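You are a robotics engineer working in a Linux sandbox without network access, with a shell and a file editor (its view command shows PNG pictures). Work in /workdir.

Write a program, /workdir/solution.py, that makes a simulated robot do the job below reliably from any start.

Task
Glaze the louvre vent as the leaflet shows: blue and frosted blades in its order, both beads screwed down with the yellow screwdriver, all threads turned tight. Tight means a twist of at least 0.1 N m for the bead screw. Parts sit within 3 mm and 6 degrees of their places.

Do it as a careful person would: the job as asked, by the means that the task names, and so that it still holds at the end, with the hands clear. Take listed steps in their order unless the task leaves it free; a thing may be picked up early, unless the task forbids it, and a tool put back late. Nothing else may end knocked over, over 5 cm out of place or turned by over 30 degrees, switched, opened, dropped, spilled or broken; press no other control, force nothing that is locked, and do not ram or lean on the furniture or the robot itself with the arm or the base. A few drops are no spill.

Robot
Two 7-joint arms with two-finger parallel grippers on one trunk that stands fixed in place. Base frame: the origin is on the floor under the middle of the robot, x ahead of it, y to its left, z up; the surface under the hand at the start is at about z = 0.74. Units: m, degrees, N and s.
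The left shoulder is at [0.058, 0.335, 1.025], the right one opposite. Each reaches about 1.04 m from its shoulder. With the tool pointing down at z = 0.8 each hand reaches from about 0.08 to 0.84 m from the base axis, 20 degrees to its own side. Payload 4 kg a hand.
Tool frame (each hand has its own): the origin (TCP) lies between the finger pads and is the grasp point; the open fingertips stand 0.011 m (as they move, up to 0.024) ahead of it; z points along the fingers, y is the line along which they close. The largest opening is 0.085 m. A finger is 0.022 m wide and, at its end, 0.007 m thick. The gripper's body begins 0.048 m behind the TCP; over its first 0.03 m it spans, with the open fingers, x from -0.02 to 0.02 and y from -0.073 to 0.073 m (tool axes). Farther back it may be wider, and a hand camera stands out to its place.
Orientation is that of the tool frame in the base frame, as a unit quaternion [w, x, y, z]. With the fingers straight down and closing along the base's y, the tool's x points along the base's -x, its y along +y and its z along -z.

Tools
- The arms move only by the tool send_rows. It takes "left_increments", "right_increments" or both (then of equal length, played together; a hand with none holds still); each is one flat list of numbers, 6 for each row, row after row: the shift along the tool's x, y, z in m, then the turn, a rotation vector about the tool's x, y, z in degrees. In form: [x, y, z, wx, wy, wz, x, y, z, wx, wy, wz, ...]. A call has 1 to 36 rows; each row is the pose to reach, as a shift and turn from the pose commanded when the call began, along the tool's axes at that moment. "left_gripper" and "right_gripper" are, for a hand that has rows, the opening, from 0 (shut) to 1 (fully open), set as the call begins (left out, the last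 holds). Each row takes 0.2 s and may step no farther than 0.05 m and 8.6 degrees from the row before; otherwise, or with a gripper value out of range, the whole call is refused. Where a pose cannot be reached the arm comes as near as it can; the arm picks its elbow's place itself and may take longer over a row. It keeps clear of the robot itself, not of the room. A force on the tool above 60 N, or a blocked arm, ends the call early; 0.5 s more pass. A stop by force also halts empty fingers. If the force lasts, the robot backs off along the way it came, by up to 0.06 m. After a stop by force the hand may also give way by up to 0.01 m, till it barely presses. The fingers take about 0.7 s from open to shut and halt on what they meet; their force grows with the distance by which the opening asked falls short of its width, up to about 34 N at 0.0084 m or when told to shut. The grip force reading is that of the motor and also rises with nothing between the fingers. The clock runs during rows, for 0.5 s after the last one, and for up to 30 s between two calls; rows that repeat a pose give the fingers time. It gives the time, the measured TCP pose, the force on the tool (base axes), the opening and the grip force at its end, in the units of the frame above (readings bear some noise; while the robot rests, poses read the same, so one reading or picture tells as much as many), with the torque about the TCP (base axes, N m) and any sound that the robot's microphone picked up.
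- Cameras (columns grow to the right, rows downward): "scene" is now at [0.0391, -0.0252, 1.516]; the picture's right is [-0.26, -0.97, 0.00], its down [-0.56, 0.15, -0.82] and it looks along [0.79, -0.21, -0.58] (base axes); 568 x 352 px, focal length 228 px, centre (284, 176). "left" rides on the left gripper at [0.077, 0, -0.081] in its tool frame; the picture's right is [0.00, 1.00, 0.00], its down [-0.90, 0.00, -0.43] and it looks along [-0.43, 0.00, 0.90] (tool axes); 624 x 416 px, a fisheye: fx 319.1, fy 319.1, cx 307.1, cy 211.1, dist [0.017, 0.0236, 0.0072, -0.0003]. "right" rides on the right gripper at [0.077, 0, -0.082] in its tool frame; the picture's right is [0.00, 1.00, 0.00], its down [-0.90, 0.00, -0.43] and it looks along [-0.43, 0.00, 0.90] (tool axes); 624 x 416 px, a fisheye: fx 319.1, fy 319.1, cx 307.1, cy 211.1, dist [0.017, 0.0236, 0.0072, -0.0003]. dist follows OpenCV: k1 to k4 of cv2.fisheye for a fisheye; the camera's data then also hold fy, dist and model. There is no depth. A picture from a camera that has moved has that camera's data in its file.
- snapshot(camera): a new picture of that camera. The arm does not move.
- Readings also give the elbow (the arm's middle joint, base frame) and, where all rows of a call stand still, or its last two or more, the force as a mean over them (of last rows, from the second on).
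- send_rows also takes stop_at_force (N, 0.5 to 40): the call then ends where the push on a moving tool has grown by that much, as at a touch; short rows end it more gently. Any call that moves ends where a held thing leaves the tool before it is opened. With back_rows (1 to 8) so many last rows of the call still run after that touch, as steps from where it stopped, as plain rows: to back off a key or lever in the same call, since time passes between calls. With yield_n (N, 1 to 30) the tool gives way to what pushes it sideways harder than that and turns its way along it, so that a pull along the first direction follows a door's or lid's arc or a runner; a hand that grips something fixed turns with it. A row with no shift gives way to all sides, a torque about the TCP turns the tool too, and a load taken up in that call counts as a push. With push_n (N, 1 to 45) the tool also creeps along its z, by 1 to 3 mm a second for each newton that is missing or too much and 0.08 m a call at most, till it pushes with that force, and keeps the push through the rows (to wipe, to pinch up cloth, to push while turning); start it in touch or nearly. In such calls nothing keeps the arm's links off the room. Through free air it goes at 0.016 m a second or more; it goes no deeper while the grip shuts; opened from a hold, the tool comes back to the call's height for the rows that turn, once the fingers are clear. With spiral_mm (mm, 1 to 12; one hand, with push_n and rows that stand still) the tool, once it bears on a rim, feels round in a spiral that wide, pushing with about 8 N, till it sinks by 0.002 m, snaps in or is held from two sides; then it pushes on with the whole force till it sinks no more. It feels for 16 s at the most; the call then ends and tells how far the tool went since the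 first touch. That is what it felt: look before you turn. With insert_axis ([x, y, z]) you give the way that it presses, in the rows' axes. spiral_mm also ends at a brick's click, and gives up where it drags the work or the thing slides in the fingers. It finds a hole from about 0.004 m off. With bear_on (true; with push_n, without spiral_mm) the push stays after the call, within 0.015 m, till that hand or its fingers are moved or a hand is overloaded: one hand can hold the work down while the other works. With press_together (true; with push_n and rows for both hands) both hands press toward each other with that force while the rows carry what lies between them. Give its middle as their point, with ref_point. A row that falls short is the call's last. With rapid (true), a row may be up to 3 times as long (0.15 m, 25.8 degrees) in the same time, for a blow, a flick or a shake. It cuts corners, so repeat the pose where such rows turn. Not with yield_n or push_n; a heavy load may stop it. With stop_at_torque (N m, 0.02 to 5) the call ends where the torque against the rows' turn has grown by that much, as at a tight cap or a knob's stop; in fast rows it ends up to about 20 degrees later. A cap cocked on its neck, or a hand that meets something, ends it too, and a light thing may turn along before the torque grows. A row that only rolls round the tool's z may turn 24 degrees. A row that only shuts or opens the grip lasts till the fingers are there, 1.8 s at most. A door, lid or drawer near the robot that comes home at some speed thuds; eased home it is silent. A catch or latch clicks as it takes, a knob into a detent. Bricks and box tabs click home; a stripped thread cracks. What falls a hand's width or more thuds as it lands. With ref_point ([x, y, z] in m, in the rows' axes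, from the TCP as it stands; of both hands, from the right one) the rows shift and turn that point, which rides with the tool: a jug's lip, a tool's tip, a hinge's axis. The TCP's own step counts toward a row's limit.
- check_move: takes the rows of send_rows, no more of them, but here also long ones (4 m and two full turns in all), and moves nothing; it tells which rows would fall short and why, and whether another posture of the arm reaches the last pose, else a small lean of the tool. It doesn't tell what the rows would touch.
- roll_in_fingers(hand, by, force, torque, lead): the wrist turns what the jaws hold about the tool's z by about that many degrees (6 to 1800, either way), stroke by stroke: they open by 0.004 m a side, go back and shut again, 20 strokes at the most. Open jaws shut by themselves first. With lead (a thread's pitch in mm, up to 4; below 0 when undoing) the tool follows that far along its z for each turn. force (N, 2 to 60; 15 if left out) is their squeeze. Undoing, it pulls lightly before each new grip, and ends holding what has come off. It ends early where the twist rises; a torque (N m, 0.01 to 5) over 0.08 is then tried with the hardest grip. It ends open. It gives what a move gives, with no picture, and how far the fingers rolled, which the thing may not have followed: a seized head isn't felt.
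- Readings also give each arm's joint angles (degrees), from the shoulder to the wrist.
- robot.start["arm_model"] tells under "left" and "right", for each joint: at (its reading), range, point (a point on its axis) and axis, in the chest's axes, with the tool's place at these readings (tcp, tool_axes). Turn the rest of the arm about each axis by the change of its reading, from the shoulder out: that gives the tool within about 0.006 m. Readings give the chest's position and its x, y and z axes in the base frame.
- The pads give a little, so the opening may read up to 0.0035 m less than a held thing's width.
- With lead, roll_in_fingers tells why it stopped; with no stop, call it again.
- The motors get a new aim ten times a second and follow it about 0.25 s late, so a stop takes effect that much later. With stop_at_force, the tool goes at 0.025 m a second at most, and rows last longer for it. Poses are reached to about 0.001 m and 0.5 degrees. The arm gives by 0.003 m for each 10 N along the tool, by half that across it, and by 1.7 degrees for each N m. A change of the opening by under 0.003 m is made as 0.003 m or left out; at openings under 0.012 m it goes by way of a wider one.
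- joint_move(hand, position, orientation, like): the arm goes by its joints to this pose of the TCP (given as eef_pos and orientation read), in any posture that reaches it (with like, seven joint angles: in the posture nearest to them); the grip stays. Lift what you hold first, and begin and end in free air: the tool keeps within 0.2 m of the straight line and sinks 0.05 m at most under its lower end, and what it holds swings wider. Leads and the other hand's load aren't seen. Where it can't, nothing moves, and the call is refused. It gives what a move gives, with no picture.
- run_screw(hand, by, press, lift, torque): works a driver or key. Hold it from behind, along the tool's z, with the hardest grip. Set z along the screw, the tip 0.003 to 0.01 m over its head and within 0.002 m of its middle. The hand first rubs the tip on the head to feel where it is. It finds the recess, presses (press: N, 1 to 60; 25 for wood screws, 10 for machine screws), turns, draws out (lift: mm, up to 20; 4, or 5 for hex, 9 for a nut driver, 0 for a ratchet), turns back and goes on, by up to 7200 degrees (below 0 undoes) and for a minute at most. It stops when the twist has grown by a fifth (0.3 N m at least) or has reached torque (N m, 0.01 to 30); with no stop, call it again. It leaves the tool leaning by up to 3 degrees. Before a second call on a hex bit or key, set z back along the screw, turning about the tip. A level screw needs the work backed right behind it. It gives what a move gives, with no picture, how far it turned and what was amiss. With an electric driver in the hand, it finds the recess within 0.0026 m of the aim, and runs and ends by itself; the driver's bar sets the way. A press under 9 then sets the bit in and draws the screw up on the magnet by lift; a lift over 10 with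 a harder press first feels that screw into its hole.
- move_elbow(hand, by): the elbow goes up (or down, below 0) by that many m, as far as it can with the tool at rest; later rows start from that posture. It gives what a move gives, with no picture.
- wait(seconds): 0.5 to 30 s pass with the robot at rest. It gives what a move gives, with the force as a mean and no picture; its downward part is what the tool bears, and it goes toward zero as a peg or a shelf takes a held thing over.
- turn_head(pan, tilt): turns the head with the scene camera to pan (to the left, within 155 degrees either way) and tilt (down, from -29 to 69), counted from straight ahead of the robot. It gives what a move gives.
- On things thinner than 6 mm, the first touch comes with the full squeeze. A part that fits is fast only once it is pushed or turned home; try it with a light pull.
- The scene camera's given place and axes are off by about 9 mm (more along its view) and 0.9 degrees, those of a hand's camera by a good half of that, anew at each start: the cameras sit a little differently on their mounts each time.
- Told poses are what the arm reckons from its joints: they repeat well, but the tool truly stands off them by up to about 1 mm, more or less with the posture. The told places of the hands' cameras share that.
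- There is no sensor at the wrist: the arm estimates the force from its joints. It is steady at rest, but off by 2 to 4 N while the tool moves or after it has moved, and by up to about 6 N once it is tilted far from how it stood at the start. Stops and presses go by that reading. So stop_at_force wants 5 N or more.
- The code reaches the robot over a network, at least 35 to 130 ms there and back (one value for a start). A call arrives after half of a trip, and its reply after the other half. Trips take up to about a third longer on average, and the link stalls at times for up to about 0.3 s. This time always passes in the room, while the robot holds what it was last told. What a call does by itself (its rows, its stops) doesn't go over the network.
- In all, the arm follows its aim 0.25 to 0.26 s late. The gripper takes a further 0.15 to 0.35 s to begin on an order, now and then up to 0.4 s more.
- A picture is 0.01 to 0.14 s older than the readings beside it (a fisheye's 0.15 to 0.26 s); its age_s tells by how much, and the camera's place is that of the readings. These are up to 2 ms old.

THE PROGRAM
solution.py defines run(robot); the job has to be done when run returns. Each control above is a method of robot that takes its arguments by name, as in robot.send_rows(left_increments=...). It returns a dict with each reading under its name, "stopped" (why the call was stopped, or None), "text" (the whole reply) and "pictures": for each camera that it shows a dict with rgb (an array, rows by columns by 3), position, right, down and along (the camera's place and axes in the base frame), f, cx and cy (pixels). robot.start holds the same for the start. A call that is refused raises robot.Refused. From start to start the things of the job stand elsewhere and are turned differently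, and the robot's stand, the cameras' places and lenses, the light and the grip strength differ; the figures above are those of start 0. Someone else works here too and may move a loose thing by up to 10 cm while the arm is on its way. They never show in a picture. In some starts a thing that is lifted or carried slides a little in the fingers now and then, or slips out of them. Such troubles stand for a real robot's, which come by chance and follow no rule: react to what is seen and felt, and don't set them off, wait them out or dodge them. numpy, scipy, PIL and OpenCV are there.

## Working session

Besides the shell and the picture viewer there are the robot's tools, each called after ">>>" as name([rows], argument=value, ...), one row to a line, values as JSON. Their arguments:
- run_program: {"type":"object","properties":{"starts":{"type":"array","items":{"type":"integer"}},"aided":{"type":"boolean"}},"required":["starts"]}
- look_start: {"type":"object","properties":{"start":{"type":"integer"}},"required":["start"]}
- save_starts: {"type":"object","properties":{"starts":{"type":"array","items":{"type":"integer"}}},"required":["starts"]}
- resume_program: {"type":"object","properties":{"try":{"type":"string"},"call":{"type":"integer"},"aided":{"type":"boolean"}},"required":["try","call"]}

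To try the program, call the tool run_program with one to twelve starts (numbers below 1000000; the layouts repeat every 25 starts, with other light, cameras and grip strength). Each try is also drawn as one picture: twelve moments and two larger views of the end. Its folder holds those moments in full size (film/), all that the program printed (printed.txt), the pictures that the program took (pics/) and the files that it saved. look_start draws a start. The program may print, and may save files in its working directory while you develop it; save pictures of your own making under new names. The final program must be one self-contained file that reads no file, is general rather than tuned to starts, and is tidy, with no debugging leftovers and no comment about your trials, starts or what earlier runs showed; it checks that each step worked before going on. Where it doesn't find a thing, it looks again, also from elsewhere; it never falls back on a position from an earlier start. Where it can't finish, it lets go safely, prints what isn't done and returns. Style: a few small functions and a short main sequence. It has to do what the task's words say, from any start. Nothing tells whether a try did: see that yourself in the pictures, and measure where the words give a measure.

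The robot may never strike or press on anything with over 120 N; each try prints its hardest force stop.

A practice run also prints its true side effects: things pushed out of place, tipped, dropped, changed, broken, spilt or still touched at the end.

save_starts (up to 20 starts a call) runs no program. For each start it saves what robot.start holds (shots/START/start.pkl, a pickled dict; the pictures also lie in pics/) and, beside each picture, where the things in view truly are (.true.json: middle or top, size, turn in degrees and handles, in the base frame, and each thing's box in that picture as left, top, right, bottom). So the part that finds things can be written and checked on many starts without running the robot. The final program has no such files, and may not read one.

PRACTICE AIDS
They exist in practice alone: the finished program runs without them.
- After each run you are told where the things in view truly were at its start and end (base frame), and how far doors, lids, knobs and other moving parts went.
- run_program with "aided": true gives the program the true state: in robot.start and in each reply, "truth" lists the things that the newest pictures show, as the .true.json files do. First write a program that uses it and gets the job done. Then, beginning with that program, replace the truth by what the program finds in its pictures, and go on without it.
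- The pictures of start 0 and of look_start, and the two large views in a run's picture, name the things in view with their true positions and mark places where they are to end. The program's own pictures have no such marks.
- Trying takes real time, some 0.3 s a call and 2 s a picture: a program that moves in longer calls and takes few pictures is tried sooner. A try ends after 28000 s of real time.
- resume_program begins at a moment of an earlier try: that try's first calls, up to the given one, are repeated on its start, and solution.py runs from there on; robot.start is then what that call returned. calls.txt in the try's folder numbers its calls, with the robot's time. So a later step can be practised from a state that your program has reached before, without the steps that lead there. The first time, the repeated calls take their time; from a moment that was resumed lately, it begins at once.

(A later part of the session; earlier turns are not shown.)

View /tmp/ends.png

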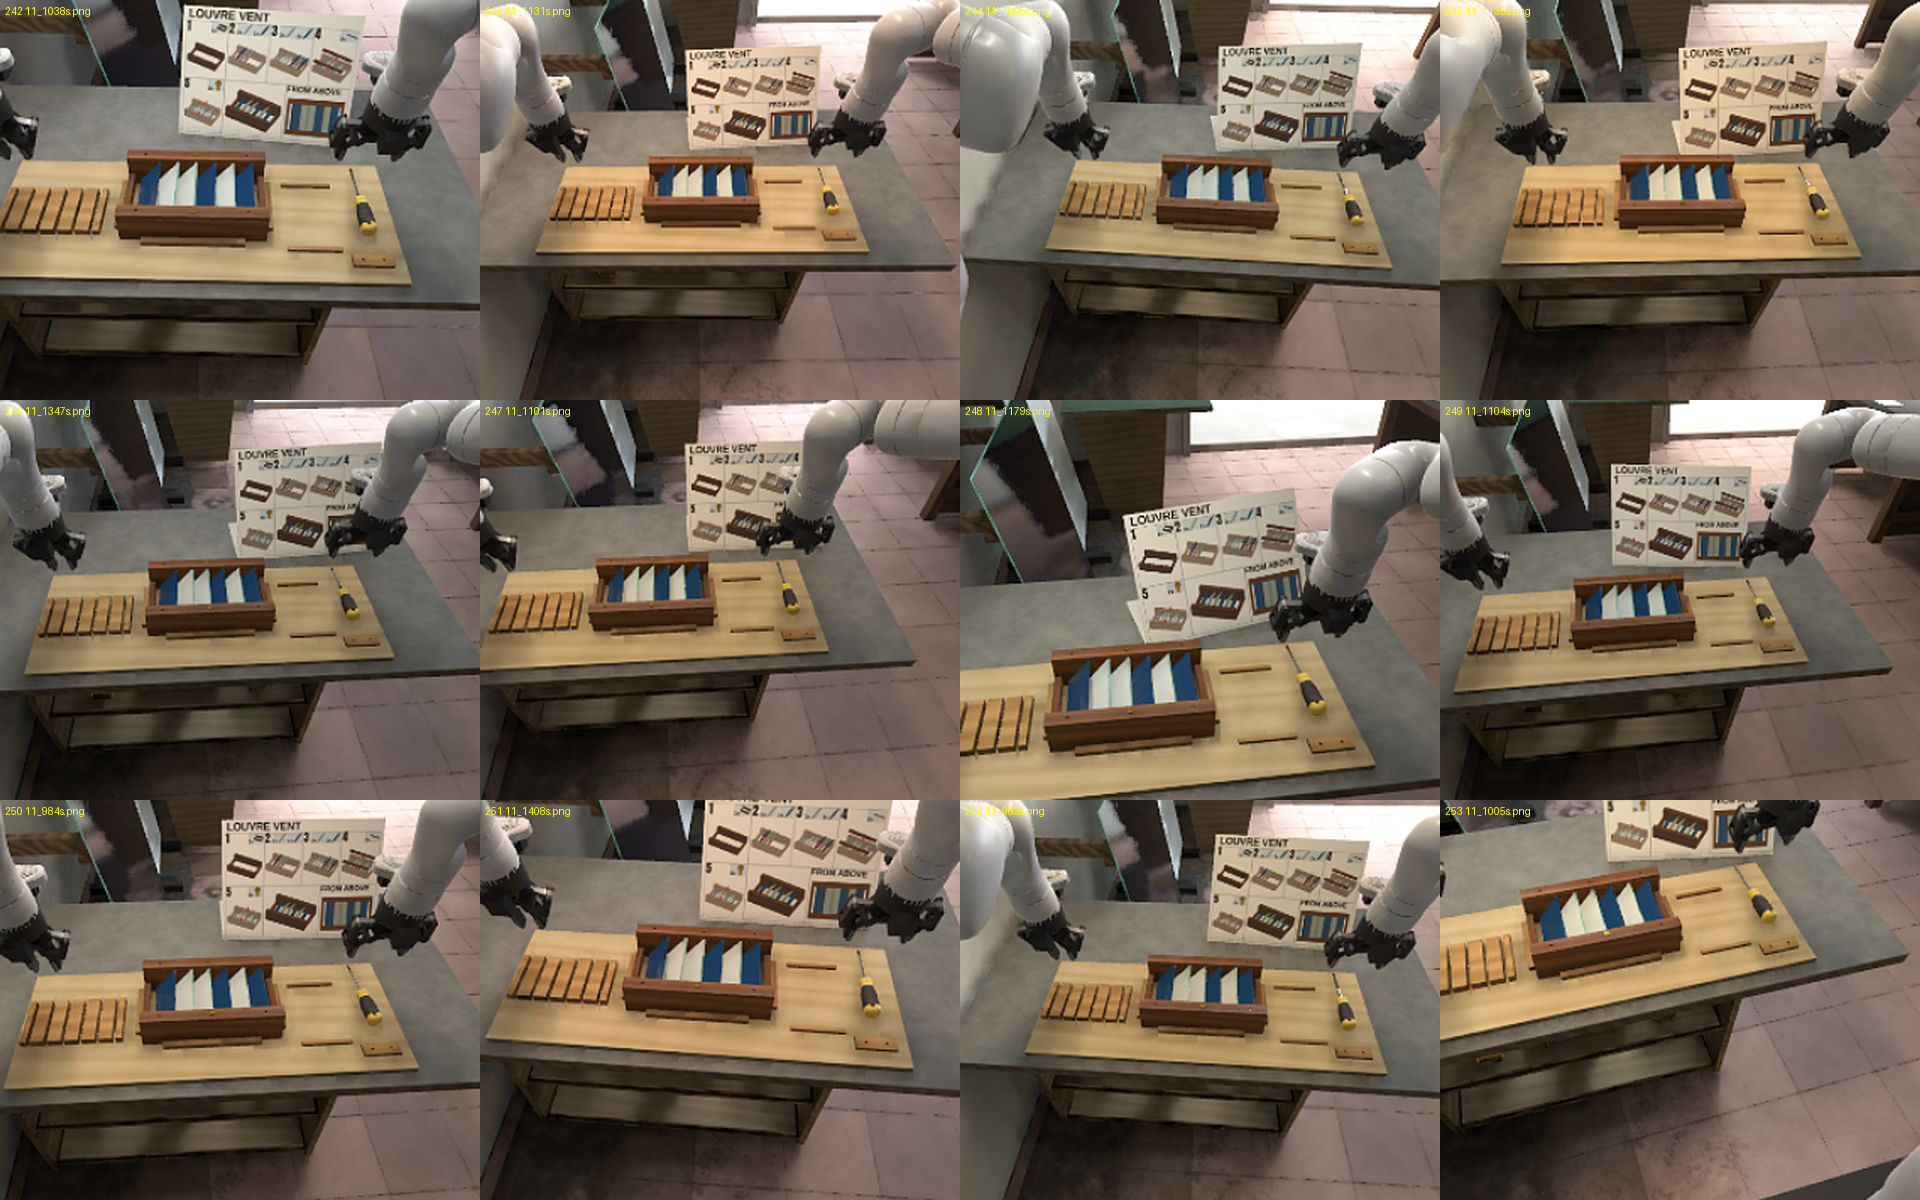

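View /workdir/runs/053_start246/film.png

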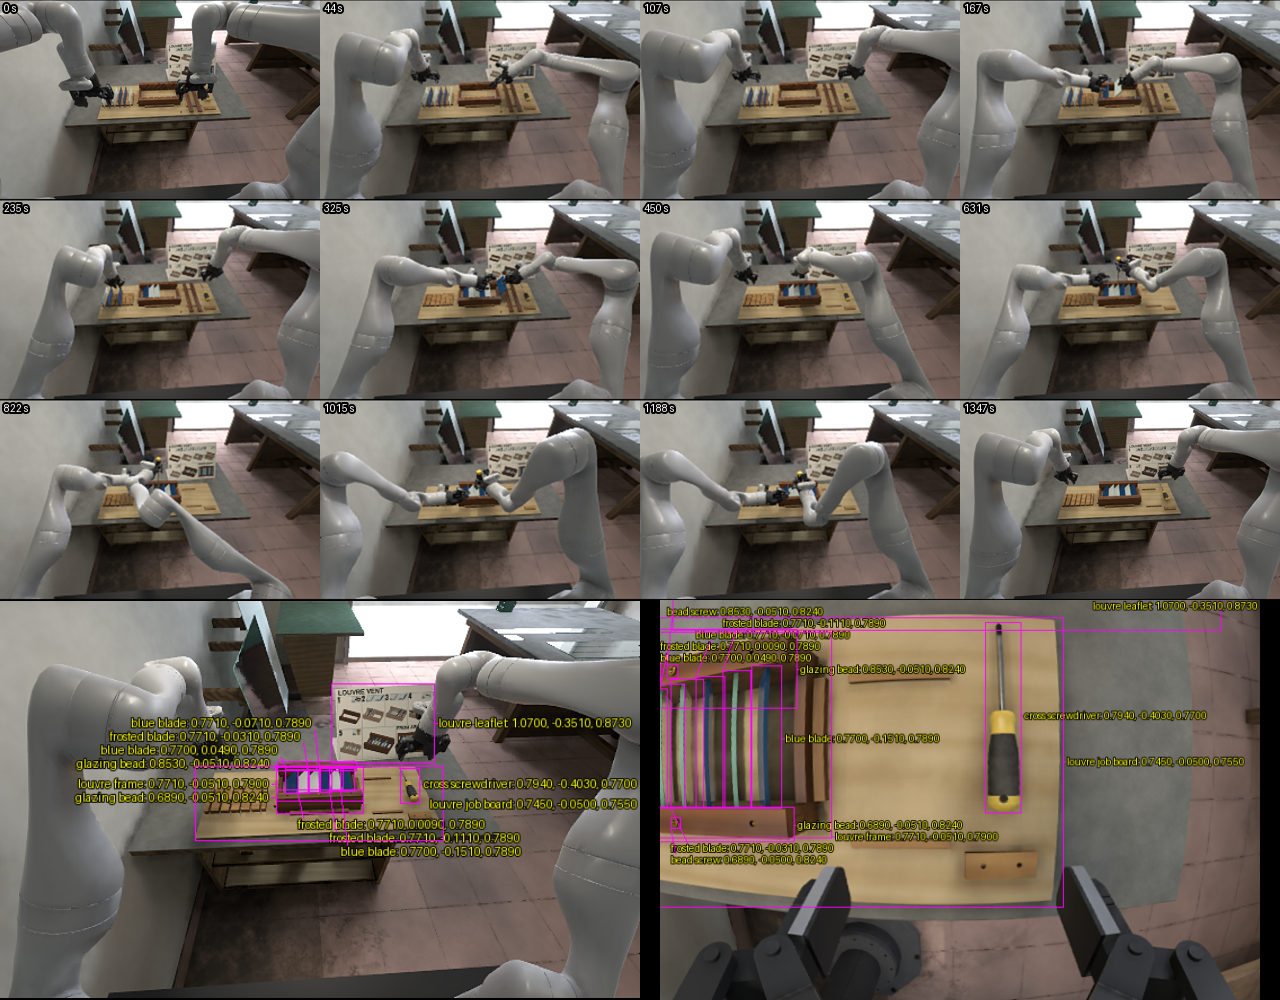

